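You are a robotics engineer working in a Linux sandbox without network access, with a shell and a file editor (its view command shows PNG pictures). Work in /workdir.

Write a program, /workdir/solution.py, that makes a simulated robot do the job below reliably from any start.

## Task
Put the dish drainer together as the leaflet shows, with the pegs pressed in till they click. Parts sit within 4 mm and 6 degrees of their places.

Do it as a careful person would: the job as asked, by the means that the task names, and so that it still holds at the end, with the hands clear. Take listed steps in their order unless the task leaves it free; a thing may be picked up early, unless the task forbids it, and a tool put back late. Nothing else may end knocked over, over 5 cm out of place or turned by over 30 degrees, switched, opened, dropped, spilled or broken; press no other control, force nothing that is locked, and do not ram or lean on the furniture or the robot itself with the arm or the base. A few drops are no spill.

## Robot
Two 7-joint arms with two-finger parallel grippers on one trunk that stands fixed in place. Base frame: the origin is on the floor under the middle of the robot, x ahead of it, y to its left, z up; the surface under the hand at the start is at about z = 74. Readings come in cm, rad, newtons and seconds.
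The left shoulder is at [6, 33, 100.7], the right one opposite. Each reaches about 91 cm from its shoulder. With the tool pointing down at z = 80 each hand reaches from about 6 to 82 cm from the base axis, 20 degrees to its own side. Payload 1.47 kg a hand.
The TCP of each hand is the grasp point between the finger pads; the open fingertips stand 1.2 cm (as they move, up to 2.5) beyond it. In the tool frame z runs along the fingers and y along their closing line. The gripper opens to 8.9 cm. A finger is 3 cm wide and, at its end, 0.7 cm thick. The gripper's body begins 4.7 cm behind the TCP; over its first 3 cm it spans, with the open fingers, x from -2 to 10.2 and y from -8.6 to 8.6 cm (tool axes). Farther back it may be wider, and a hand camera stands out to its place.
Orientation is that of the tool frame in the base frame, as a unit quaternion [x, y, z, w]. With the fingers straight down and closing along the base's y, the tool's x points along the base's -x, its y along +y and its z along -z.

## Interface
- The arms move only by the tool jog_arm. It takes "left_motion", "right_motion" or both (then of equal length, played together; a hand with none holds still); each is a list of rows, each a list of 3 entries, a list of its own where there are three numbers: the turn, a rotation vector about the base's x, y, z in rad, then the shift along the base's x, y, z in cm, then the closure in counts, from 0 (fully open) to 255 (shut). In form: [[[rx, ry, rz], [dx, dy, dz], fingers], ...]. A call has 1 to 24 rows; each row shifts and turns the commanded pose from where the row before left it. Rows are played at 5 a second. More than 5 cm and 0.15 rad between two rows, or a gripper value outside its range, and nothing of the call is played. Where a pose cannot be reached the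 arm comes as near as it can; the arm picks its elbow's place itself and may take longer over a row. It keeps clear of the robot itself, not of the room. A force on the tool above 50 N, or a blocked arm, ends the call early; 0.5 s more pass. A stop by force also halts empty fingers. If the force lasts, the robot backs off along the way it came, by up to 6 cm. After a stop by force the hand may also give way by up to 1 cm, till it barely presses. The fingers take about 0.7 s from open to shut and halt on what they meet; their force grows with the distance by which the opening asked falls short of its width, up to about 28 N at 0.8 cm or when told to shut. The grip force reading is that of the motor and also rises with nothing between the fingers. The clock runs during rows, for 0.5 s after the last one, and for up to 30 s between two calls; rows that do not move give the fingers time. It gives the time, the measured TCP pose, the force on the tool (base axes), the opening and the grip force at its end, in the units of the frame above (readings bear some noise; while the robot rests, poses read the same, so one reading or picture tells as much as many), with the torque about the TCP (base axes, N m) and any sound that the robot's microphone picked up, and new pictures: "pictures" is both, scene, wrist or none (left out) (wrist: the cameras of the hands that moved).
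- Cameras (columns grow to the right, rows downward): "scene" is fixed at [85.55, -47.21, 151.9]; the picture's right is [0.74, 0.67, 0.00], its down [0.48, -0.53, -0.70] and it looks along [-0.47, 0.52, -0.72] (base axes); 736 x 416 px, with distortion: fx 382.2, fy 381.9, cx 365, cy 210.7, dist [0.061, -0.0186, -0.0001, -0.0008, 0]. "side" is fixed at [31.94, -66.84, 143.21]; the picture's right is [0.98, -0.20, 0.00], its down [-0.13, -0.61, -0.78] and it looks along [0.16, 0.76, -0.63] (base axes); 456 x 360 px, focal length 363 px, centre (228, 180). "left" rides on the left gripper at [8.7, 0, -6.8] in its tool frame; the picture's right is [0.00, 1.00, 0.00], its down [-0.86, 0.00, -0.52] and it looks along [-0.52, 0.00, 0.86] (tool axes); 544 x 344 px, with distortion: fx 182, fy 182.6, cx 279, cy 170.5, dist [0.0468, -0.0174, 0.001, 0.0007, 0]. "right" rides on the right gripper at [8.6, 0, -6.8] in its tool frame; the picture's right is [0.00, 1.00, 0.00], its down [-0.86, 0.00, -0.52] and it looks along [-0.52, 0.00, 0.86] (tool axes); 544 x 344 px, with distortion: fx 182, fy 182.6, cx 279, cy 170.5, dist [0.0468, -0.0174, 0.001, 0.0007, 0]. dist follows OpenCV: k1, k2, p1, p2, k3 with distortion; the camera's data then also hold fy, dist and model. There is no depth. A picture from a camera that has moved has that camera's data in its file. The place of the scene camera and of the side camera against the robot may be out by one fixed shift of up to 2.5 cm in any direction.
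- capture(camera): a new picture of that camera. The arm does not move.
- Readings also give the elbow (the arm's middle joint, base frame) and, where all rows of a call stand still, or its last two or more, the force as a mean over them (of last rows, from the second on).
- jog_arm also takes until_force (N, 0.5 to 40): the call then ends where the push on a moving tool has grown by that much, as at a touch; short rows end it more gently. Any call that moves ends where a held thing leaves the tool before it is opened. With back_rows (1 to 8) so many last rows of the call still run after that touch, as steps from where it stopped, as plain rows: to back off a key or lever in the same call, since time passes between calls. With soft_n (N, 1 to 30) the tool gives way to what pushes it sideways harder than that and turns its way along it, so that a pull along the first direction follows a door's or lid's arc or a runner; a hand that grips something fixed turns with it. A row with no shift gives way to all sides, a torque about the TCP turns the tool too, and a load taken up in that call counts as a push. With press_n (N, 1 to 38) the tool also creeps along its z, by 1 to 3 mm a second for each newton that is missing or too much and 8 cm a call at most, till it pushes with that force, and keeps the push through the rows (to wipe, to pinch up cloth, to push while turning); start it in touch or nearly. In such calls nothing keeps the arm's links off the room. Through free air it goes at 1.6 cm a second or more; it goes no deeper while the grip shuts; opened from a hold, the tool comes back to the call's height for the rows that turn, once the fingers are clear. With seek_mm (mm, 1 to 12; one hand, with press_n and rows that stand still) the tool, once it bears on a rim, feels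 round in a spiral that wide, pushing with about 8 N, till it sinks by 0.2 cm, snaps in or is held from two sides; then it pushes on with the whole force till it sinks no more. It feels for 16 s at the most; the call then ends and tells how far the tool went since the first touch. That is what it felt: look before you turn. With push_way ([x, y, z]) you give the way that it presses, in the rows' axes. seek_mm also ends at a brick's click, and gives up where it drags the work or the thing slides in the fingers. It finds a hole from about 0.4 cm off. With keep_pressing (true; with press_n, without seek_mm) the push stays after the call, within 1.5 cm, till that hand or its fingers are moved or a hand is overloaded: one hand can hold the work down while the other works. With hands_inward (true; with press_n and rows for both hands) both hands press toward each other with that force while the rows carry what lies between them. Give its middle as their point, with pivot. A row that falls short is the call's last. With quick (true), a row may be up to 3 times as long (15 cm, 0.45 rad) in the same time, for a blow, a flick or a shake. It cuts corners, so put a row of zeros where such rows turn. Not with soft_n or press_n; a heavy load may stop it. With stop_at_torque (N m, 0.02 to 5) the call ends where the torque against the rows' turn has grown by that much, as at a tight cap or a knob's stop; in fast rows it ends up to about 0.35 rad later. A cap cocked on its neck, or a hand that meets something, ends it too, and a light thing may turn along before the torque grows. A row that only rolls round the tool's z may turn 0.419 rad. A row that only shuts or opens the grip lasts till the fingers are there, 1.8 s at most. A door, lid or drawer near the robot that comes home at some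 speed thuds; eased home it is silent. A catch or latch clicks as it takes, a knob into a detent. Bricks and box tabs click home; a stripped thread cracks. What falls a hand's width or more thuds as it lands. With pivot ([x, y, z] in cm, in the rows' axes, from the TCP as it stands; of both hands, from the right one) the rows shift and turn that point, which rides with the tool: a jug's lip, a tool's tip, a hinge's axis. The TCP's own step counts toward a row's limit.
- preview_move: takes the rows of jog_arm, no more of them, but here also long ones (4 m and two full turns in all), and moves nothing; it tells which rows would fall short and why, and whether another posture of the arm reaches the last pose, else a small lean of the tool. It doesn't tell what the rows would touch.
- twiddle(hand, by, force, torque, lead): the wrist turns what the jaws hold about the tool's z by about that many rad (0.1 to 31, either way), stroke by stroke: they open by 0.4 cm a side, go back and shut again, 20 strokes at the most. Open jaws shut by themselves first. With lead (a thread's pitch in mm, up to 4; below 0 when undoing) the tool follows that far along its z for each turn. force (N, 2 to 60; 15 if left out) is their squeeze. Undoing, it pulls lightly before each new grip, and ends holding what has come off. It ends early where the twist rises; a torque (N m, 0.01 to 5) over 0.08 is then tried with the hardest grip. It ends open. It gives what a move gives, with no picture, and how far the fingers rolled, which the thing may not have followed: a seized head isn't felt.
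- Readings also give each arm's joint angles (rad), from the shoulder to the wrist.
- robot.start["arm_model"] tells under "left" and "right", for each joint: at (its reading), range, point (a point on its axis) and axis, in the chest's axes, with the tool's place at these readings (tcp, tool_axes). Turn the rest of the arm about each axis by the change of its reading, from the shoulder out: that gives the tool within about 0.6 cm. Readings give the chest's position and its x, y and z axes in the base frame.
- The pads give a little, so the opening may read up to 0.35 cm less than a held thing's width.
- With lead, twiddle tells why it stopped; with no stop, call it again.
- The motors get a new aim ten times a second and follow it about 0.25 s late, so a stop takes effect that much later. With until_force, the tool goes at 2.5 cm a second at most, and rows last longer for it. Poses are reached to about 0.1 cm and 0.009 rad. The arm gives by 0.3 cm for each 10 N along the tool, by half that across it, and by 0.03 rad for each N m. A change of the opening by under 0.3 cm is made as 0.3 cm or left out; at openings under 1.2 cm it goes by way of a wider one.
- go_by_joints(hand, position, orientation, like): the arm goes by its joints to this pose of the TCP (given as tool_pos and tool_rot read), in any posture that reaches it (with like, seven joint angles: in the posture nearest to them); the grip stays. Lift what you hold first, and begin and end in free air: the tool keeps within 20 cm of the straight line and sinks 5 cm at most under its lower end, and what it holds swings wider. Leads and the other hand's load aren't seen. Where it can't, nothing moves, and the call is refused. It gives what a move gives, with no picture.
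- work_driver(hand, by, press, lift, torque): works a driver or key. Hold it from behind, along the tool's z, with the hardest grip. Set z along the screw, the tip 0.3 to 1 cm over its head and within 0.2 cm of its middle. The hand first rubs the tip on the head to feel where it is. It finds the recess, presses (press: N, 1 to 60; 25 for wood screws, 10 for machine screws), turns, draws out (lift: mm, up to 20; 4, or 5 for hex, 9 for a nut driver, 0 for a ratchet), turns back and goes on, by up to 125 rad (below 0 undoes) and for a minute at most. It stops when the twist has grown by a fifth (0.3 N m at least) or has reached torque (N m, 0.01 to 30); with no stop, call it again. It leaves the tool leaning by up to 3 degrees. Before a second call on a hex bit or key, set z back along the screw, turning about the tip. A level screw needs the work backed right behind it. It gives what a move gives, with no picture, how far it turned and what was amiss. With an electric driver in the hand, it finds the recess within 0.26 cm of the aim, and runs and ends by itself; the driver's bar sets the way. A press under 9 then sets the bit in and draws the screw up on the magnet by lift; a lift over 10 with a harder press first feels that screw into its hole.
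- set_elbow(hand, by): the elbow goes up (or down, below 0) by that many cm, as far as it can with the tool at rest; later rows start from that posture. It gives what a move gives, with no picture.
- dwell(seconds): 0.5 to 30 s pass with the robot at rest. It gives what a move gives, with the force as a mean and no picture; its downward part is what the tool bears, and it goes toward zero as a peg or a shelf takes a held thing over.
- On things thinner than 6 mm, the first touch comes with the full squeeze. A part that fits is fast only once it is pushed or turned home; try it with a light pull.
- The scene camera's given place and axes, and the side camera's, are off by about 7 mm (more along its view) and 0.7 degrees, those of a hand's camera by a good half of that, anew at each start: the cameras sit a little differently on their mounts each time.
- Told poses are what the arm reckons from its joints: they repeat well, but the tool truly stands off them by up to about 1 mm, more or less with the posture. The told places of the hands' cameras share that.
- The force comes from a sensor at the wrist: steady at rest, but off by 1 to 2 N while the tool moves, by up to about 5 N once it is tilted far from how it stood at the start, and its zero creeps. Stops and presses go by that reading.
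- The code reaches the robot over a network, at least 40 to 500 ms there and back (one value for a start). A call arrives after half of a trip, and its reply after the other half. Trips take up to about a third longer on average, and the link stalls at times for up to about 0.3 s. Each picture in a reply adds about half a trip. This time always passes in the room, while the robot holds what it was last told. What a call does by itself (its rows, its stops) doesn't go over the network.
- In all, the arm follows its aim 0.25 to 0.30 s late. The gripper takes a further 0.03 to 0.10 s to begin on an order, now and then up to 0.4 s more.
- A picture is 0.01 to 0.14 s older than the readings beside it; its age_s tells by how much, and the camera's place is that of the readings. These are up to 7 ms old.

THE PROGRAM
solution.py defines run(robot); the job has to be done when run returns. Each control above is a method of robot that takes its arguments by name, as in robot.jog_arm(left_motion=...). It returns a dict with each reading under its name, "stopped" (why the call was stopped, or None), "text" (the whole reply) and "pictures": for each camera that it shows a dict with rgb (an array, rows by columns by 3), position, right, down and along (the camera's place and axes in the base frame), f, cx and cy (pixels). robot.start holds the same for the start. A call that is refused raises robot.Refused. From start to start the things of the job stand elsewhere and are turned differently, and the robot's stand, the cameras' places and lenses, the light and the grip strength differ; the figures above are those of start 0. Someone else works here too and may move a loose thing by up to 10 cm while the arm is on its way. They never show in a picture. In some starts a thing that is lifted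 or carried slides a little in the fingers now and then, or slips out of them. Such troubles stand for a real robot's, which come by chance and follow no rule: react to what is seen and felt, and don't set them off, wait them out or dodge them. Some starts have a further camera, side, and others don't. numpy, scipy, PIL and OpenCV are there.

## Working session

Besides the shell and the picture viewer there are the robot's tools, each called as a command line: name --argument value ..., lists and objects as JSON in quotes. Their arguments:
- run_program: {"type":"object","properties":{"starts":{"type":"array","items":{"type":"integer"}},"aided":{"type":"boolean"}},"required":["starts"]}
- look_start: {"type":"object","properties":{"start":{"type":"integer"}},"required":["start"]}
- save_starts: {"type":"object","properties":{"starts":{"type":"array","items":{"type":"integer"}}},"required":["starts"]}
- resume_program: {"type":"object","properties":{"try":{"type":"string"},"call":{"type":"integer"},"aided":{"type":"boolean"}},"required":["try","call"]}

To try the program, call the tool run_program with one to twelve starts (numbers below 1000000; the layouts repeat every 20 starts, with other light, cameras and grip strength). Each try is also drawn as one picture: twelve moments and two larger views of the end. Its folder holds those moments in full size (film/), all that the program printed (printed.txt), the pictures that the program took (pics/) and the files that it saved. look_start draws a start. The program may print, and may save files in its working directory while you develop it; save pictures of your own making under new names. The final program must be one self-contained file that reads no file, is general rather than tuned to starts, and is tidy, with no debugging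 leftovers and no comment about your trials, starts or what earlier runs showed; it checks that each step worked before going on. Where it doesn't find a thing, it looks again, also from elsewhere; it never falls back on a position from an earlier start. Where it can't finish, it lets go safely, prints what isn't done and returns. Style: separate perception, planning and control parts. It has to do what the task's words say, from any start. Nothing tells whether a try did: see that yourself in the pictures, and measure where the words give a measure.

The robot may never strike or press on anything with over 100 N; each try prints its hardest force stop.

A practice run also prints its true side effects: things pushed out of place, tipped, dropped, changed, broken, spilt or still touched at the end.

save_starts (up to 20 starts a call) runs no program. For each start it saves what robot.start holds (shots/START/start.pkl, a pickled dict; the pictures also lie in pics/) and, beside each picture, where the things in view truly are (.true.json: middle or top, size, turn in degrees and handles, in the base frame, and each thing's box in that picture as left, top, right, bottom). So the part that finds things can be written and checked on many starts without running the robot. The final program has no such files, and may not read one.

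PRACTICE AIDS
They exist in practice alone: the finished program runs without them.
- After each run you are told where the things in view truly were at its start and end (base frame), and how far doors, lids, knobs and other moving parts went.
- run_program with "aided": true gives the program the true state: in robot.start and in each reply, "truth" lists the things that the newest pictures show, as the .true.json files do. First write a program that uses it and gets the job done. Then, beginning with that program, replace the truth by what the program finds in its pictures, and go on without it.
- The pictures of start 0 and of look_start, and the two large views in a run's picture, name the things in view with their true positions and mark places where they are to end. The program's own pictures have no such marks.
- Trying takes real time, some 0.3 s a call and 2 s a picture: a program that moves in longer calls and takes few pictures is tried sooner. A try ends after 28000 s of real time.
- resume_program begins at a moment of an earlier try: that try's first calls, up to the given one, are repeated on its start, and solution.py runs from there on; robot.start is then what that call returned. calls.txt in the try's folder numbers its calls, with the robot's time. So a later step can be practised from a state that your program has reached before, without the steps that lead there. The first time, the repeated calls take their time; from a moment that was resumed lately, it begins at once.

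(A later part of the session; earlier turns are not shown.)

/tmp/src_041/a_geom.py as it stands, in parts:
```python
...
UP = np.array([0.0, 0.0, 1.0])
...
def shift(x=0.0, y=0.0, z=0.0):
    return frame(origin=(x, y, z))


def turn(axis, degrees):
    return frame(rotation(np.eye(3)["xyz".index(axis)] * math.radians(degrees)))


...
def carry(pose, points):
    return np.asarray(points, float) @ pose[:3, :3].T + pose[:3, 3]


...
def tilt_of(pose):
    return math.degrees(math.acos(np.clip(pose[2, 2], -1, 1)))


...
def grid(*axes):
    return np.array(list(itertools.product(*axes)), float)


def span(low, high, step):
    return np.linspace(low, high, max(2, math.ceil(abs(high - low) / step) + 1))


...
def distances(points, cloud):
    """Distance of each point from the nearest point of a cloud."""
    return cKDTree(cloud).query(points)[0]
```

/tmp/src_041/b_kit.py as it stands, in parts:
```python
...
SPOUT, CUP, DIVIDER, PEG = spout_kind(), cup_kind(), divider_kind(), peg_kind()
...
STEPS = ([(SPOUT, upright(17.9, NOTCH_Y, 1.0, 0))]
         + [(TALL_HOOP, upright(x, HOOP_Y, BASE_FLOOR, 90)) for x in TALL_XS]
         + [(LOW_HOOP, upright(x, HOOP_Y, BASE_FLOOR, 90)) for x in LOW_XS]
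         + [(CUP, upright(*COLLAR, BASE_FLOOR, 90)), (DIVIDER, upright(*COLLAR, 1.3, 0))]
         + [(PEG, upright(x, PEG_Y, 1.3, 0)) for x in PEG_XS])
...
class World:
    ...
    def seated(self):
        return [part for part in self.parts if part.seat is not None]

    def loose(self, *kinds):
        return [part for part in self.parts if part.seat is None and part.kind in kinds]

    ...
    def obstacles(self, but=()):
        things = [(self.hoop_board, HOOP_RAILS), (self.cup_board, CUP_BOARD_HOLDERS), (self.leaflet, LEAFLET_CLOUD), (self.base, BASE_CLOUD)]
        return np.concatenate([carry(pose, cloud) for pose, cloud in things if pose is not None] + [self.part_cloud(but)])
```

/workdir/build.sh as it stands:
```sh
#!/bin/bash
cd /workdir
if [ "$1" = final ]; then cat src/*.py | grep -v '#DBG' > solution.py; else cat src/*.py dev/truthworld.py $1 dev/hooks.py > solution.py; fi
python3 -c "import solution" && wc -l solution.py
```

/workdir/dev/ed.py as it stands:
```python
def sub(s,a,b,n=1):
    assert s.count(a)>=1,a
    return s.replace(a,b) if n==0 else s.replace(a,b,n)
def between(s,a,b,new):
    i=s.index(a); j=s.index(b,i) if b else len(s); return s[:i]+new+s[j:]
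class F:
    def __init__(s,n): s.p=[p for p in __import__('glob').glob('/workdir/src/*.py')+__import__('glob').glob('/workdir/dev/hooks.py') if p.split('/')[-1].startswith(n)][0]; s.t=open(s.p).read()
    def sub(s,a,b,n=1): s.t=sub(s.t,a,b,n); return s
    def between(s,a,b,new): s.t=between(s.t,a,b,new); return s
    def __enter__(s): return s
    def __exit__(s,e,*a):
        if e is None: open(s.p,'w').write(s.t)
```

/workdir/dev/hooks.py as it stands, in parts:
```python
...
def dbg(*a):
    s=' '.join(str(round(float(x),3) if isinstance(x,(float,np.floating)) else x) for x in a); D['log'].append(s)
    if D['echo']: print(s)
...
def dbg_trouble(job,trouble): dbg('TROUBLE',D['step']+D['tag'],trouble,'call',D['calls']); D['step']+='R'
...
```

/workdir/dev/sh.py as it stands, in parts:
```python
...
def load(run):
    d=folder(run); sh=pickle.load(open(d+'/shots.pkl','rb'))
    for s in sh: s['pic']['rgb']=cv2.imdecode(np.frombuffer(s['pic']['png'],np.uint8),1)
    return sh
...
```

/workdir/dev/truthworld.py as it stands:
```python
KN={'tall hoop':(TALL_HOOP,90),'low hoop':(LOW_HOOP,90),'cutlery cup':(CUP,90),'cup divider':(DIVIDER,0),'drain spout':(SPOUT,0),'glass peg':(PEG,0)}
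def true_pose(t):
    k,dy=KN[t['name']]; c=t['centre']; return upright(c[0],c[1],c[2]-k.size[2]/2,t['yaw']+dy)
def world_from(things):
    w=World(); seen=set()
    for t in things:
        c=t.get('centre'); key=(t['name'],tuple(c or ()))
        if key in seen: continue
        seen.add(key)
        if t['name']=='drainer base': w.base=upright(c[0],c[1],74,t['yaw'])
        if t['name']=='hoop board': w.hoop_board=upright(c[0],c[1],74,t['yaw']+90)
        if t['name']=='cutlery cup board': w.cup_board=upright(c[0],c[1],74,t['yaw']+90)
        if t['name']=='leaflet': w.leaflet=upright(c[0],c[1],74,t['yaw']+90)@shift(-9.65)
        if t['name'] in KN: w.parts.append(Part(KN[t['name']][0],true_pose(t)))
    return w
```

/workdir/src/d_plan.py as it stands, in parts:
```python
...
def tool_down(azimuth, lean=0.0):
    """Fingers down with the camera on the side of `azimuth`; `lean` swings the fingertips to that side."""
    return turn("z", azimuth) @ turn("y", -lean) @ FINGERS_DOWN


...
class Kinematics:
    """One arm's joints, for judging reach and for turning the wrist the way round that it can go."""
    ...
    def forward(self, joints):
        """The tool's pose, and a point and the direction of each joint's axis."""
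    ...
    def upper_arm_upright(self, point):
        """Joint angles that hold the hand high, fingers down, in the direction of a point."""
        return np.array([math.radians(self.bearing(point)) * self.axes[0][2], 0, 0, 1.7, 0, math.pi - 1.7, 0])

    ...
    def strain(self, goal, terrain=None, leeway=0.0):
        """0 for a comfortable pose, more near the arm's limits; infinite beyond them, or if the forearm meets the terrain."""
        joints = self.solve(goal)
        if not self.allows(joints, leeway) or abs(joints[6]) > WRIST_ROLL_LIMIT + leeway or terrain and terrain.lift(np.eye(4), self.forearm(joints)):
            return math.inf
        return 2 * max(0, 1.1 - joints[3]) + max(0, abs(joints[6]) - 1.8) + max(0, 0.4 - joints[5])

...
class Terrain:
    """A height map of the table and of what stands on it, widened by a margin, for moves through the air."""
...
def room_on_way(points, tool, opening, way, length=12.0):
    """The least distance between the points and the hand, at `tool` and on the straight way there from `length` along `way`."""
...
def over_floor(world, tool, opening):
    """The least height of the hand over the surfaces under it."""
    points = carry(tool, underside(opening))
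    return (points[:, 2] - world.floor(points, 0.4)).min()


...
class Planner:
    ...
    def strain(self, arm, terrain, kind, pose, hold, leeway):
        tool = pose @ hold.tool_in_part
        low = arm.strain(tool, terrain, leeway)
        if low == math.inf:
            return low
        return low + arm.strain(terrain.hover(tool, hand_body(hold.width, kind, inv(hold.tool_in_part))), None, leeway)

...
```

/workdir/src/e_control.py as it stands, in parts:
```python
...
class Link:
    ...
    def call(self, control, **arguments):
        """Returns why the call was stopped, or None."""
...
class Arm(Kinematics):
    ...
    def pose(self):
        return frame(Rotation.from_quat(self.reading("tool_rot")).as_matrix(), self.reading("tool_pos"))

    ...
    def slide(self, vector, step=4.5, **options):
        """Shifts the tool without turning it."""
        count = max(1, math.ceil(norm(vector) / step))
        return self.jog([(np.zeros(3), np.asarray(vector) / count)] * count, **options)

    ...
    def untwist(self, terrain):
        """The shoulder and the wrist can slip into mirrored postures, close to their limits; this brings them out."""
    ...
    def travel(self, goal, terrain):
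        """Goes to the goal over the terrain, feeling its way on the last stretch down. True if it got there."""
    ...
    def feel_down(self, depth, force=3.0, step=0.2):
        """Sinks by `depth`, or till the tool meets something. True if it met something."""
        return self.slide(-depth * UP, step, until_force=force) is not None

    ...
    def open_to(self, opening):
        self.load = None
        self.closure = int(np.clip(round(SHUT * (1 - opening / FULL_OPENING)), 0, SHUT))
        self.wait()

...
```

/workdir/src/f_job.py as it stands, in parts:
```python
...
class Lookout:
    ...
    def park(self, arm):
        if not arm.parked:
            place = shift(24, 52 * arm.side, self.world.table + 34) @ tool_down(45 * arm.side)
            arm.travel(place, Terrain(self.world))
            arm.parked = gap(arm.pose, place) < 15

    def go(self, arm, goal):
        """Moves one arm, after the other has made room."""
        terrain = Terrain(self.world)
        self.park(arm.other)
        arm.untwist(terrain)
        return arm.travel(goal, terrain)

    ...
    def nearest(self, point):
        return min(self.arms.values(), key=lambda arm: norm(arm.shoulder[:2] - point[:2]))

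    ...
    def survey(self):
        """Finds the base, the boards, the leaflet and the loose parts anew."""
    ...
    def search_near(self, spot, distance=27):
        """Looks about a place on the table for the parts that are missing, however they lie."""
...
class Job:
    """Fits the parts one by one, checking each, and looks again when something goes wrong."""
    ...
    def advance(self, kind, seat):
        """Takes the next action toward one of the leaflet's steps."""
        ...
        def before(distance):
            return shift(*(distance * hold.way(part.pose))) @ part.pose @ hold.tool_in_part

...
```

```bash
cd /workdir; grep -v anyhow runs/044_start57/log.txt | grep -v "holder\| base \|rect\|UNTWIST" | cut -c1-200 | tail -32; for f in runs/*/log.txt; do n=$(grep -c UNTWISTED $f); [ $n -gt 0 ] && echo $f $n; done | tail -30 | tr '\n' ' '; grep -h -A1 "UNTWIST " runs/0[23]*/log.txt | grep -v '^--' | head -40
```

```text
 free cup 0.76 [ 48.56 -24.63] [(269, 291, 0), (269, 291, 0)]
 free cup 0.48 [ 45.56 -25.63] [(269, 291, 0), (101, 318, 0)]
board 445 483 [64.08 34.49 73.77] 10.024
   peg [ 71.82 -25.47  75.1 ] T d=[-0.01 -0.03  0.  ] yaw=0.0 tilt=0/0.0
   peg [ 71.62 -31.96  75.1 ] T d=[-0.02 -0.04  0.  ] yaw=0.0 tilt=0/0.0
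   peg [ 71.43 -38.46  75.1 ] T d=[-0.03 -0.04  0.  ] yaw=0.0 tilt=0/0.0
   divider [ 50.43 -38.33  74.9 ] T d=[0.03 0.03 0.  ] yaw=-0.3 tilt=0/0.0
   cup [ 46.45 -23.    74.9 ] T d=[-0.03 -0.03 -0.05] yaw=-0.3 tilt=0/0.0
   low hoop [55.29 40.55 74.9 ] T d=[-0.08  0.06 -0.  ] yaw=-0.0 tilt=0/0.0
   low hoop [71.56 35.81 74.9 ] T d=[-0.07 -0.   -0.  ] yaw=-0.0 tilt=0/0.0
   tall hoop [70.26 43.2  74.9 ] T d=[-0.06  0.01 -0.  ] yaw=-0.0 tilt=0/0.0
   leaflet [-0.34  0.52]
  FLIP True 916 search jog_arm right [59.95, -0.43, 95.0] [-1.271, -0.134, 1.609, 1.962, 0.115, 1.215, 1.817] [-1.998, -0.845, 2.121, 1.197, 0.654, 1.47, 2.051]
  FLIP True 976 close jog_arm left [70.96, 2.83, 90.35] [-1.63, -0.206, 1.794, 2.044, 0.408, 0.951, 1.485] [-2.337, -0.991, 2.283, 1.021, 0.935, 1.292, 1.946]
  FLIP False 1043 search jog_arm right [38.75, -67.79, 108.59] [-3.054, 0.925, 2.625, 2.313, -0.41, 1.677, 0.497] [-2.288, 0.288, 1.665, 1.691, -0.284, 1.48, 1.267]
== 1tal_ left cost 0.5 lean 22 w 0.6 at [0.  0.  9.5] fitting True aside False t 3165.4 call 1064
  FLIP False 1071 search set_elbow left [38.85, 67.79, 108.58] [-2.094, 0.731, 1.833, 1.642, -0.71, 1.695, -0.51] [-2.323, 0.105, 1.581, 1.696, -0.11, 1.449, -0.956]
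 part pre 27 29 [-0.04  0.   -0.  ] T d=[-0.01  0.01  0.  ] yaw=-0.2 tilt=0/0.1
   latest 28 31
 part at 54 58 [-0.01  0.01 -0.01] T d=[-0.01  0.    0.01] yaw=-0.3 tilt=0/0.1
   latest 28 31
 grip 0.55 27.0 [0.8 0.3 1. ]
 held lift 0.55 prior T d=[-0.07  0.06  0.06] yaw=-0.3 tilt=1/0.3 25/29 -> T d=[-0.09  0.09  0.04] yaw=-0.4 tilt=1/0.4
 held hover 0.55 prior T d=[-0.05  0.04  0.  ] yaw=-0.6 tilt=1/0.1 22/24 -> T d=[ 0.01 -0.05  0.03] yaw=-0.7 tilt=1/0.3
 watcher (array([37.08, -1.92, 98.42]), 37)
 held near 0.55 prior T d=[-0.01  0.02  0.03] yaw=-0.6 tilt=1/0.1 | 21/29 [-0.01  0.02 -0.  ] [0.1 0.1] | 52/60 [ 0.01  0.03 -0.01] [0.2 0. ] | 54/62 [ 0.01  0.09 -0.11] [1.3 0.2] -> T d=[ 0.   -0.01 
 in [0 0] [-0.02 -0.    0.54] call 1097
 in push [0.01 0.16 0.  ] call 1098
 stands tall hoop out 63 69 [ 0.03 -0.32 -0.08] T d=[-0.02 -0.07  0.1 ] yaw=-0.2 tilt=4/3.5
== straighten 0.1
 stands tall hoop out 60 64 [ 0.03 -0.03 -0.09] T d=[-0.03 -0.06  0.11] yaw=0.0 tilt=0/0.8
END t 3254.0 calls 1116 pics 287
runs/026_start44/log.txt 1 runs/027_start21/log.txt 1 runs/027_start28/log.txt 5 runs/027_start47/log.txt 3 runs/030_start14/log.txt 1 runs/030_start16/log.txt 18 runs/030_start17/log.txt 29 runs/035_start34/log.txt 5 runs/035_start37/log.txt 29 runs/044_start57/log.txt 35   UNTWIST left [-2.49 -1.23  1.93  0.46 -1.59 -1.38  1.9 ] 23.997
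  FLIP False 5  go_by_joints left [45.37, 5.83, 108.61] [-2.492, -1.234, 1.925, 0.457, -1.59, -1.381, 1.904] [0.368, -0.002, 0.236, 1.703, 0.0, 1.436, -0.003]
  UNTWIST right [-0.2  -0.22  0.34  2.55  1.9   1.45  1.98] 0.12
TROUBLE 5low_hover the robot refused a move: it found no way there; nothing moved call 1025
  UNTWIST right [ 0.48 -0.5   0.07  2.57 -1.11  0.16  1.23] 0.062
  UNTWISTED [ 0.43  0.    0.19  1.7  -0.    1.45  0.  ]
  UNTWIST left [-1.84  0.3   2.16  1.93 -0.04  1.18  2.31] 0.079
  FLIP False 271 search go_by_joints left [51.96, 19.85, 108.56] [-1.84, 0.302, 2.157, 1.93, -0.04, 1.178, 2.311] [0.045, 0.002, 0.236, 1.7, -0.003, 1.443, 0.005]
  UNTWIST left [-1.75  0.36  2.09  1.93 -0.11  1.18  2.36] 0.054
  FLIP False 556 search go_by_joints left [51.95, 19.94, 108.6] [-1.747, 0.358, 2.094, 1.934, -0.106, 1.178, 2.363] [-0.106, -0.003, 0.38, 1.703, 0.005, 1.44, -0.009]
  UNTWIST right [-2.58 -0.13  2.51  1.57  0.33  1.62  1.01] 0.041
  FLIP False 755 search go_by_joints right [53.48, -27.03, 108.63] [-2.576, -0.129, 2.513, 1.569, 0.328, 1.621, 1.009] [-0.37, 0.002, 0.497, 1.696, -0.005, 1.443, 0.002]
  UNTWIST left [-1.85  0.3   2.16  1.93 -0.04  1.18  2.3 ] 0.013
  FLIP False 1463 search go_by_joints left [52.0, 19.96, 108.6] [-1.852, 0.304, 2.162, 1.934, -0.035, 1.175, 2.302] [0.005, -0.002, 0.271, 1.702, 0.002, 1.44, -0.003]
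  UNTWIST left [-1.86  0.3   2.16  1.93 -0.03  1.18  2.3 ] 0.083
  FLIP False 1775 search go_by_joints left [52.0, 19.98, 108.61] [-1.857, 0.297, 2.164, 1.932, -0.028, 1.176, 2.302] [-0.325, 0.0, 0.602, 1.7, -0.002, 1.442, 0.002]
  UNTWIST left [ 1.1  -0.55 -0.45  2.52 -1.43  0.43  1.4 ] 0.03
  UNTWISTED [ 0.72 -0.01 -0.12  1.71 -0.    1.44  0.  ]
  UNTWIST left [ 0.36 -0.49  0.14  2.57  1.86  0.63 -1.18] 0.047
  FLIP False 567 hover go_by_joints left [43.61, 3.49, 108.58] [0.356, -0.492, 0.145, 2.569, 1.857, 0.632, -1.175] [0.564, -0.003, 0.101, 1.705, 0.002, 1.435, -0.005]
  UNTWIST right [ 0.76 -0.47  0.12  2.5  -1.15  0.44  1.46] 0.157
  UNTWISTED [ 0.8   0.    0.01  1.7  -0.    1.44  0.  ]
  UNTWIST right [ 2.38  0.23 -1.63  1.69  0.23  1.47 -0.17] 0.149
  UNTWISTED [ 1.1  -0.   -0.21  1.7   0.    1.44  0.  ]
  UNTWIST right [-2.15 -0.01  2.52  1.7   0.01  1.45 -0.01] 0.064
  UNTWISTED [-2.14 -0.    2.52  1.7   0.    1.44 -0.  ]
  UNTWIST right [-2.26  0.    2.52  1.7  -0.    1.44 -0.  ] 0.04
  UNTWISTED [-2.26  0.    2.52  1.7  -0.    1.44 -0.  ]
  UNTWIST right [-2.15 -0.    2.52  1.7   0.    1.45  0.01] 0.021
  UNTWISTED [-2.15 -0.    2.52  1.7   0.    1.45 -0.  ]
  UNTWIST right [-2.14  0.    2.53  1.7  -0.    1.44  0.01] 0.044
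  UNTWISTED [-2.13  0.    2.53  1.7  -0.    1.44  0.01]
  UNTWIST right [-2.16 -0.01  2.52  1.69  0.    1.45  0.  ] 0.065
  UNTWISTED [-2.15  0.    2.52  1.7  -0.    1.44  0.  ]
  UNTWIST right [-1.66  0.    2.13  1.7  -0.    1.44 -0.  ] 0.098
  UNTWISTED [-1.66 -0.01  2.12  1.7   0.    1.44 -0.01]
  UNTWIST right [-1.17 -0.01  1.78  1.7   0.01  1.44 -0.01] 0.072
  UNTWISTED [-1.08 -0.    1.68  1.7   0.01  1.44 -0.01]
  UNTWIST right [-1.63  0.    2.4   1.7   0.    1.44 -0.  ] 0.092
  UNTWISTED [-1.63  0.    2.4   1.7   0.    1.44 -0.  ]
```

```bash
cd /workdir; grep -h -A1 "UNTWIST " runs/035*/log.txt runs/030_start1[46]/log.txt| grep -v '^--' | cut -c1-220 | head -60; python3 -c "
import pickle,numpy as np
np.set_printoptions(precision=2,suppress=True)
m=pickle.load(open('shots/57/start.pkl','rb'))['arm_model']['left']
for k in ('at','range','point','axis'): print(k,np.array(m[k]).tolist())"
```

```text
  UNTWIST left [ 2.39  0.   -2.44  1.7  -0.    1.44 -1.04] 0.089
  UNTWISTED [ 2.28 -0.   -2.33  1.7  -0.    1.44  0.  ]
  UNTWIST left [ 2.34  0.   -2.25  1.7   0.01  1.44 -1.06] 0.051
  UNTWISTED [ 2.23  0.01 -2.15  1.7   0.    1.44  0.  ]
  UNTWIST left [ 2.62 -0.01 -1.89  1.7  -0.01  1.45 -1.04] 0.056
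  FLIP False 32 over go_by_joints left [41.74, 1.3, 108.64] [2.625, -0.01, -1.894, 1.696, -0.007, 1.445, -1.045] [2.512, 0.01, -1.792, 1.702, 0.01, 1.44, -0.009]
  UNTWIST left [ 1.77 -0.   -2.58  1.7  -0.    1.44 -1.04] 0.047
  UNTWISTED [ 1.67  0.   -2.48  1.7   0.    1.44 -0.  ]
  UNTWIST left [ 2.21 -0.18 -1.53  1.69 -0.18  1.46 -0.91] 0.042
  UNTWISTED [ 0.78  0.   -0.22  1.7   0.    1.44  0.  ]
  UNTWIST right [-1.93 -0.01  2.55  1.7   0.    1.45  1.04] 0.055
  UNTWISTED [-1.82  0.    2.44  1.71 -0.    1.44  0.  ]
  UNTWIST right [-1.92  0.    2.36  1.7  -0.    1.44  1.05] 0.041
  UNTWISTED [-1.82  0.    2.26  1.7   0.    1.44  0.  ]
  UNTWIST right [-1.76  0.    2.45  1.7  -0.    1.44  1.05] 0.074
  UNTWISTED [-1.66  0.    2.35  1.7  -0.    1.44  0.  ]
  UNTWIST right [-1.93  0.    2.19  1.7   0.    1.44  1.04] 0.084
  UNTWISTED [-1.83  0.    2.1   1.7  -0.    1.44  0.  ]
  UNTWIST right [-1.72  0.    1.96  1.7  -0.    1.44  1.04] 0.05
  UNTWISTED [-1.63 -0.    1.87  1.7   0.    1.44 -0.  ]
  UNTWIST right [-2.13  0.01  2.36  1.7  -0.    1.44  1.05] 0.073
  UNTWISTED [-2.03  0.    2.25  1.7   0.    1.44 -0.  ]
  UNTWIST right [-2.27  0.    2.51  1.7  -0.    1.44  1.05] 0.056
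  UNTWISTED [-2.16  0.    2.4   1.7  -0.    1.44  0.  ]
  UNTWIST right [-2.06  0.    2.51  1.7  -0.    1.44  1.05] 0.094
  UNTWISTED [-1.96 -0.01  2.41  1.7   0.    1.45  0.  ]
  UNTWIST right [-1.82 -0.01  2.3   1.69  0.01  1.45  1.04] 0.09
  UNTWISTED [-1.72 -0.    2.21  1.7   0.    1.44  0.  ]
  UNTWIST right [-2.37  0.    2.27  1.7   0.    1.44  1.05] 0.047
  UNTWISTED [-2.26 -0.01  2.16  1.7   0.01  1.44 -0.01]
  UNTWIST right [-2.09 -0.02  1.96  1.69  0.01  1.45  1.03] 0.068
  UNTWISTED [-1.99  0.    1.88  1.7  -0.    1.44  0.01]
  UNTWIST right [-2.27 -0.    2.12  1.7   0.    1.45  1.04] 0.04
  UNTWISTED [-2.17 -0.    2.03  1.7   0.    1.44  0.  ]
  UNTWIST right [-1.9   0.01  1.8   1.7  -0.01  1.44  1.05] 0.086
  UNTWISTED [-1.76 -0.    1.65  1.7   0.    1.44  0.01]
  UNTWIST right [-1.96 -0.    2.5   1.7   0.01  1.44  1.04] 0.071
  UNTWISTED [-1.86 -0.01  2.4   1.7   0.    1.44  0.  ]
  UNTWIST right [-1.97 -0.01  2.46  1.7   0.    1.44  1.05] 0.067
  UNTWISTED [-1.87  0.    2.36  1.7  -0.    1.44  0.  ]
  UNTWIST right [-1.98  0.    2.1   1.7   0.    1.44  1.05] 0.128
  UNTWISTED [-1.89 -0.01  2.    1.7   0.01  1.44 -0.01]
  UNTWIST right [-1.71 -0.01  2.24  1.7   0.01  1.45  1.04] 0.064
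  UNTWISTED [-1.61  0.01  2.15  1.71 -0.01  1.44  0.01]
  UNTWIST right [-1.87  0.    2.39  1.7  -0.    1.44  1.05] 0.051
  UNTWISTED [-1.77  0.    2.29  1.7  -0.    1.44  0.  ]
  UNTWIST right [-2.03  0.01  2.04  1.7  -0.    1.44  1.05] 0.071
  UNTWISTED [-1.94 -0.01  1.95  1.7   0.    1.44  0.  ]
  UNTWIST right [-1.96 -0.    2.46  1.7   0.    1.44  1.04] 0.025
  UNTWISTED [-1.86  0.    2.36  1.7   0.    1.44  0.  ]
  UNTWIST right [-1.87 -0.    2.31  1.7   0.    1.44  1.04] 0.047
  UNTWISTED [-1.78 -0.01  2.21  1.7   0.01  1.44 -0.  ]
  UNTWIST right [-2.07 -0.01  1.98  1.7   0.01  1.45  1.04] 0.081
  UNTWISTED [-1.97 -0.    1.89  1.7   0.    1.44  0.  ]
  UNTWIST right [-2.    0.01  2.48  1.71 -0.    1.44  1.05] 0.046
  UNTWISTED [-1.9  -0.    2.38  1.7   0.    1.44  0.  ]
  UNTWIST right [-1.95  0.01  2.33  1.71 -0.    1.43  1.05] 0.038
  UNTWISTED [-1.85  0.    2.23  1.7  -0.    1.44  0.  ]
  UNTWIST right [-2.12  0.    2.54  1.7   0.01  1.44  1.04] 0.096
  UNTWISTED [-2.01 -0.01  2.44  1.7   0.    1.45 -0.  ]
at [-0.91804, -0.27053, 0.14416, 2.05652, 0.03927, 1.3528, 2.3541]
range [[-3.05433, 3.05433], [-2.02458, 2.05949], [-3.05433, 3.05433], [-0.05236, 3.15905], [-3.05433, 3.05433], [-1.65806, 3.10669], [-3.05433, 3.05433]]
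point [[6.0, 33.0, 0.0], [6.0, 33.0, 0.0], [1.24, 26.78, 28.23], [4.88, 30.3, 29.62], [29.87, 54.97, 29.79], [29.87, 54.97, 29.79], [35.24, 60.35, 20.09]]
axis [[0.0, 0.0, -1.0], [-0.7944, 0.6073, 0.0], [0.1623, 0.2123, -0.9636], [-0.7021, 0.711, 0.0384], [-0.6889, -0.6919, 0.216], [-0.7087, 0.7056, 0.0001], [-0.0001, -0.0002, 1.0]]
```

```bash
cd /workdir; export OMP_NUM_THREADS=1; PYTHONPATH=dev python3 - <<'E'
from ed import F
with F('f_') as f:
    f.sub('''        arm.untwist(terrain)
        return arm.travel(goal, terrain)
''','''        if not arm.load:        # a load is only taken up so high if the arm can't get there otherwise
            arm.untwist(terrain)
        return arm.travel(goal, terrain) or arm.untwist(terrain) and arm.travel(goal, terrain)
''')
    f.sub('''        views = []
        if part.astray or''','''        views, planned_height = [], over_floor(self.world, part.pose @ hold.tool_in_part, hold.width)
        if part.astray or''')
    f.sub("on_floor = over_floor(self.world, before(0), hold.width) < 0.3 and","on_floor = min(planned_height, over_floor(self.world, before(0), hold.width)) < 0.3 and")
    f.sub("arm.feel_down(1.3, step=0.1)","arm.feel_down(1.5, step=0.1)")
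with F('e_') as f:
    f.sub('''close to their limits; this brings them out."""''','''close to their limits. This brings them out; True if there was need."""''')
    f.sub('''        if not shoulder and not wrist:
            return
        joints = self.upper_arm_upright(self.pose[:3, 3])
''','''        if not shoulder and not wrist:
            return False
        joints = self.upper_arm_upright(self.pose[:3, 3]) + SLIGHT_STOOP
''')
    f.sub('''        dbg('  UNTWISTED', self.joints)  #DBG
''','''        dbg('  UNTWISTED', self.joints)  #DBG
        return True
''')
    f.sub('''SHUT = 255
''','''SHUT = 255
SLIGHT_STOOP = np.array([0, -0.3, 0, 0.3, 0, 0, 0])     # with the upper arm upright, the mirrored postures can't be told apart
''')
E
cd dev; python3 - <<'E'
from gen import *
np.set_printoptions(precision=2)
for h in ('left','right'):
  a=Kinematics(st,h)
  for d in ([0]*7,[0,-.3,0,.3,0,0,0],[0,.3,0,-.3,0,0,0],[0,.3,0,-.45,0,.15,0],[0,-.3,0,.4,0,-.1,0]):
    p=a.forward(a.upper_arm_upright(np.array([50,20*a.side,0]))+d)[0]; print(h,d,p[:3,3],round(180-tilt_of(p)))
E
```

```text
left [0, 0, 0, 0, 0, 0, 0] [ 51.84  19.47 108.57] 0
left [0, -0.3, 0, 0.3, 0, 0, 0] [ 43.31  21.99 108.82] 0
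left [0, 0.3, 0, -0.3, 0, 0, 0] [ 59.92  17.09 105.71] 0
left [0, 0.3, 0, -0.45, 0, 0.15, 0] [ 59.07  17.34 110.9 ] 0
left [0, -0.3, 0, 0.4, 0, -0.1, 0] [ 43.45  21.95 105.31] 0
right [0, 0, 0, 0, 0, 0, 0] [ 51.85 -19.42 108.58] 0
right [0, -0.3, 0, 0.3, 0, 0, 0] [ 43.32 -21.95 108.82] 0
right [0, 0.3, 0, -0.3, 0, 0, 0] [ 59.93 -17.03 105.72] 0
right [0, 0.3, 0, -0.45, 0, 0.15, 0] [ 59.08 -17.28 110.9 ] 0
right [0, -0.3, 0, 0.4, 0, -0.1, 0] [ 43.47 -21.91 105.31] 0
```

```bash
cd /workdir; cat > dev/exp9.py <<'E'

def _exp(robot):
    job=Job(robot); w=job.world; L=job.lookout; A=job.arms['left']
    L.park(A.other)
    for j in ([-1.84,0.3,2.16,1.93,-0.04,1.18,2.31],[-2.3,0.3,2.6,1.93,-0.1,1.18,0.5]):
        j=np.array(j); p=A.forward(j)[0]
        try: job.link.call('go_by_joints',hand='left',position=p[:3,3].tolist(),orientation=Rotation.from_matrix(p[:3,:3]).as_quat().tolist(),like=j.tolist())
        except Trouble as t: print(t)
        print('flipped',A.joints,A.pose[:3,3])
        A.travel(A.forward(A.upper_arm_upright(A.pose[:3,3]))[0],Terrain(w)); print('upright',A.joints)
        print(A.untwist(Terrain(w)),A.joints)
    L.survey()
    cup=w.loose(CUP)[0]; arm=L.nearest(cup.centre); ob=w.obstacles([cup]); opts=[]
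    for flip in (0,180):
        c=cup.pose@turn('z',flip)
        fall=carry(c,grid(span(-4.5,4.5,1),span(2.8,14,1),(1.5,4))); 
        for az in (0,180):
            tool=c@shift(0,-5.5,11.0)@tool_down(az)
            opts.append((min(distances(fall,ob).min(),2)+min(room_on_way(ob,tool,0.,UP),1)-arm.strain(tool),flip,az,tool,c))
    _,flip,az,tool,c=max(opts,key=lambda o:o[0]); print([o[:3] for o in opts],cup.centre,c[:3,1])
    arm.open_to(0); L.go(arm,tool); arm.slide(7*c[:3,1]+1.0*UP,0.7); arm.slide(5*UP)
    w.parts.remove(cup); L.search_near(cup.centre+6*c[:3,1])
    print('found',[(p.centre,p.pose[:3,2]) for p in w.loose(CUP)])
    for k in range(5):
        if not w.loose(CUP) and not any(a.load for a in job.arms.values()): break
        try: job.advance(*STEPS[7])
        except Trouble as t: print(t); dbg_trouble(job,t); break
    print('seated',[p.kind.name for p in w.seated()])
run=_exp
E
./build.sh dev/exp9.py
```

```text
2795 solution.py
```

run_program --starts '[11,4]' --aided true

```text
start 11: the program ran to its end; ended at 311 s after 197 calls; force stops 0; side effects: none; picture: runs/045_start11/film.png
truly, at the start (base frame, cm): drainer base middle [45.6, -9.4, 75.6], turned -93.0 degrees; tall hoop middle [54.5, 30.0, 79.8], turned -102.0 degrees; tall hoop middle [51.3, 15.3, 79.8], turned -102.0 degrees; tall hoop middle [38.0, 25.9, 79.8], turned -102.0 degrees; tall hoop middle [36.4, 18.5, 79.8], turned -102.0 degrees; low hoop middle [52.9, 22.6, 78.1], turned -102.0 degrees; low hoop middle [39.6, 33.2, 78.1], turned -102.0 degrees; cutlery cup middle [45.3, -35.4, 79.6], turned 14.0 degrees; cup divider middle [39.0, -47.6, 80.5], turned -88.0 degrees; drain spout middle [46.9, -56.2, 75.6], turned 49.0 degrees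; glass peg middle [59.4, -33.3, 80.8], turned 92.0 degrees; glass peg middle [59.7, -39.8, 80.8], turned 92.0 degrees; glass peg middle [60.0, -46.3, 80.8], turned 92.0 degrees; hoop board middle [45.5, 24.2, 75.6], turned -102.0 degrees; cutlery cup board middle [48.8, -41.7, 75.7], turned -88.0 degrees; leaflet middle [79.2, 3.8, 87.3], turned -103.0 degrees
truly, at the end (base frame, cm): drainer base middle [45.6, -9.4, 75.6], turned -93.0 degrees; tall hoop middle [54.5, 30.0, 79.8], turned -102.0 degrees; tall hoop middle [51.3, 15.3, 79.8], turned -102.0 degrees; tall hoop middle [38.0, 25.9, 79.8], turned -102.0 degrees; tall hoop middle [36.4, 18.5, 79.8], turned -102.0 degrees; low hoop middle [52.9, 22.6, 78.1], turned -102.0 degrees; low hoop middle [39.6, 33.2, 78.1], turned -102.0 degrees; cutlery cup middle [49.3, -20.7, 79.6], turned 88.0 degrees; cup divider middle [39.0, -47.6, 80.5], turned -88.0 degrees; drain spout middle [46.9, -56.2, 75.6], turned 49.0 degrees; glass peg middle [59.4, -33.3, 80.8], turned 92.0 degrees; glass peg middle [59.7, -39.8, 80.8], turned 92.0 degrees; glass peg middle [60.0, -46.3, 80.8], turned 92.0 degrees; cutlery cup board middle [48.8, -41.7, 75.7], turned -88.0 degrees; leaflet middle [79.2, 3.8, 87.3], turned -103.0 degrees; hoop board middle [45.5, 24.2, 75.6], turned -102.0 degrees
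flipped [-1.76  0.33  2.1   1.93 -0.09  1.19  2.35] [ 51.95  19.74 108.55]
upright [-1.51  0.01  1.8   1.7  -0.01  1.44  0.01]
False [-1.51  0.01  1.8   1.7  -0.01  1.44  0.01]
flipped [-2.18  0.33  2.5   1.93 -0.15  1.19  0.54] [ 51.58  22.01 112.89]
upright [-2.29  0.01  2.52  1.71 -0.    1.44  0.01]
True [ 0.22 -0.3   0.01  2.    0.    1.44 -0.  ]
[(np.float64(2.954679857035009), 0, 0), (3, 0, 180), (np.float64(1.1322851309095059), 180, 0), (np.float64(0.9996867132967737), 180, 180)] [ 45.38 -35.34  79.64] [-0.97 -0.25  0.  ]
found [(array([ 41.27, -36.38,  79.72]), array([ 0.02, -0.  ,  1.  ]))]
seated ['cup']

start 4: the program ran to its end; ended at 320 s after 190 calls; force stops 0; side effects: none; picture: runs/045_start4/film.png
truly, at the start (base frame, cm): drainer base middle [48.6, 4.2, 75.6], turned -88.0 degrees; tall hoop middle [54.1, 45.4, 79.8], turned -93.0 degrees; tall hoop middle [53.2, 30.5, 79.8], turned -93.0 degrees; tall hoop middle [38.5, 38.8, 79.8], turned -93.0 degrees; tall hoop middle [38.0, 31.3, 79.8], turned -93.0 degrees; low hoop middle [53.6, 37.9, 78.1], turned -93.0 degrees; low hoop middle [38.9, 46.3, 78.1], turned -93.0 degrees; cutlery cup middle [37.4, -21.8, 79.6], turned -49.0 degrees; cup divider middle [36.9, -34.0, 80.5], turned -90.0 degrees; drain spout middle [41.5, -36.7, 76.0], turned -6.0 degrees; glass peg middle [57.8, -20.3, 80.8], turned 90.0 degrees; glass peg middle [57.8, -26.8, 80.8], turned 90.0 degrees; glass peg middle [57.9, -33.3, 80.8], turned 90.0 degrees; cutlery cup board middle [46.9, -28.4, 75.7], turned -90.0 degrees; hoop board middle [46.1, 38.4, 75.6], turned -93.0 degrees; leaflet middle [74.7, 4.6, 87.3], turned -89.0 degrees
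truly, at the end (base frame, cm): drainer base middle [48.6, 4.2, 75.6], turned -88.0 degrees; tall hoop middle [54.1, 45.4, 79.8], turned -93.0 degrees; tall hoop middle [53.2, 30.5, 79.8], turned -93.0 degrees; tall hoop middle [38.5, 38.8, 79.8], turned -93.0 degrees; tall hoop middle [38.0, 31.3, 79.8], turned -93.0 degrees; low hoop middle [53.6, 37.9, 78.1], turned -93.0 degrees; low hoop middle [38.9, 46.3, 78.1], turned -93.0 degrees; cutlery cup middle [53.3, -6.9, 79.6], turned -88.0 degrees; cup divider middle [36.9, -34.0, 80.5], turned -90.0 degrees; drain spout middle [41.5, -36.7, 76.0], turned -6.0 degrees; glass peg middle [57.8, -20.3, 80.8], turned 90.0 degrees; glass peg middle [57.8, -26.8, 80.8], turned 90.0 degrees; glass peg middle [57.9, -33.3, 80.8], turned 90.0 degrees; leaflet middle [74.7, 4.6, 87.3], turned -89.0 degrees; cutlery cup board middle [46.9, -28.4, 75.7], turned -90.0 degrees; hoop board middle [46.1, 38.4, 75.6], turned -93.0 degrees
flipped [-1.79  0.33  2.13  1.93 -0.08  1.18  2.34] [ 51.82  19.71 108.57]
upright [-1.57 -0.01  1.84  1.7   0.01  1.45 -0.01]
True [ 0.27 -0.3   0.01  2.    0.    1.44 -0.  ]
flipped [-2.17  0.33  2.5   1.93 -0.15  1.18  0.54] [ 51.56  21.99 112.8 ]
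upright [-2.33  0.01  2.57  1.71 -0.    1.44  0.  ]
True [ 0.23 -0.3   0.01  2.    0.    1.44 -0.  ]
[(3, 0, 0), (np.float64(2.1948603168373824), 0, 180), (np.float64(-inf), 180, 0), (np.float64(1.2445411062364726), 180, 180)] [ 37.46 -21.9   79.64] [-0.67  0.74  0.  ]
found [(array([ 34.69, -19.  ,  79.66]), array([ 0., -0.,  1.]))]
seated ['cup']
```

```bash
cd /workdir; cat build.sh; ./build.sh final; grep -n "dbg\|tag(" solution.py | head; wc -l solution.py; python3 -c "import ast;ast.parse(open('solution.py').read())"; python3 -m pyflakes solution.py 2>&1 | head -20
```

```text
#!/bin/bash
cd /workdir
if [ "$1" = final ]; then cat src/*.py | grep -v '#DBG' > solution.py; else cat src/*.py dev/truthworld.py $1 dev/hooks.py > solution.py; fi
python3 -c "import solution" && wc -l solution.py
2616 solution.py
2616 solution.py
python3.13: No module named pyflakes
```

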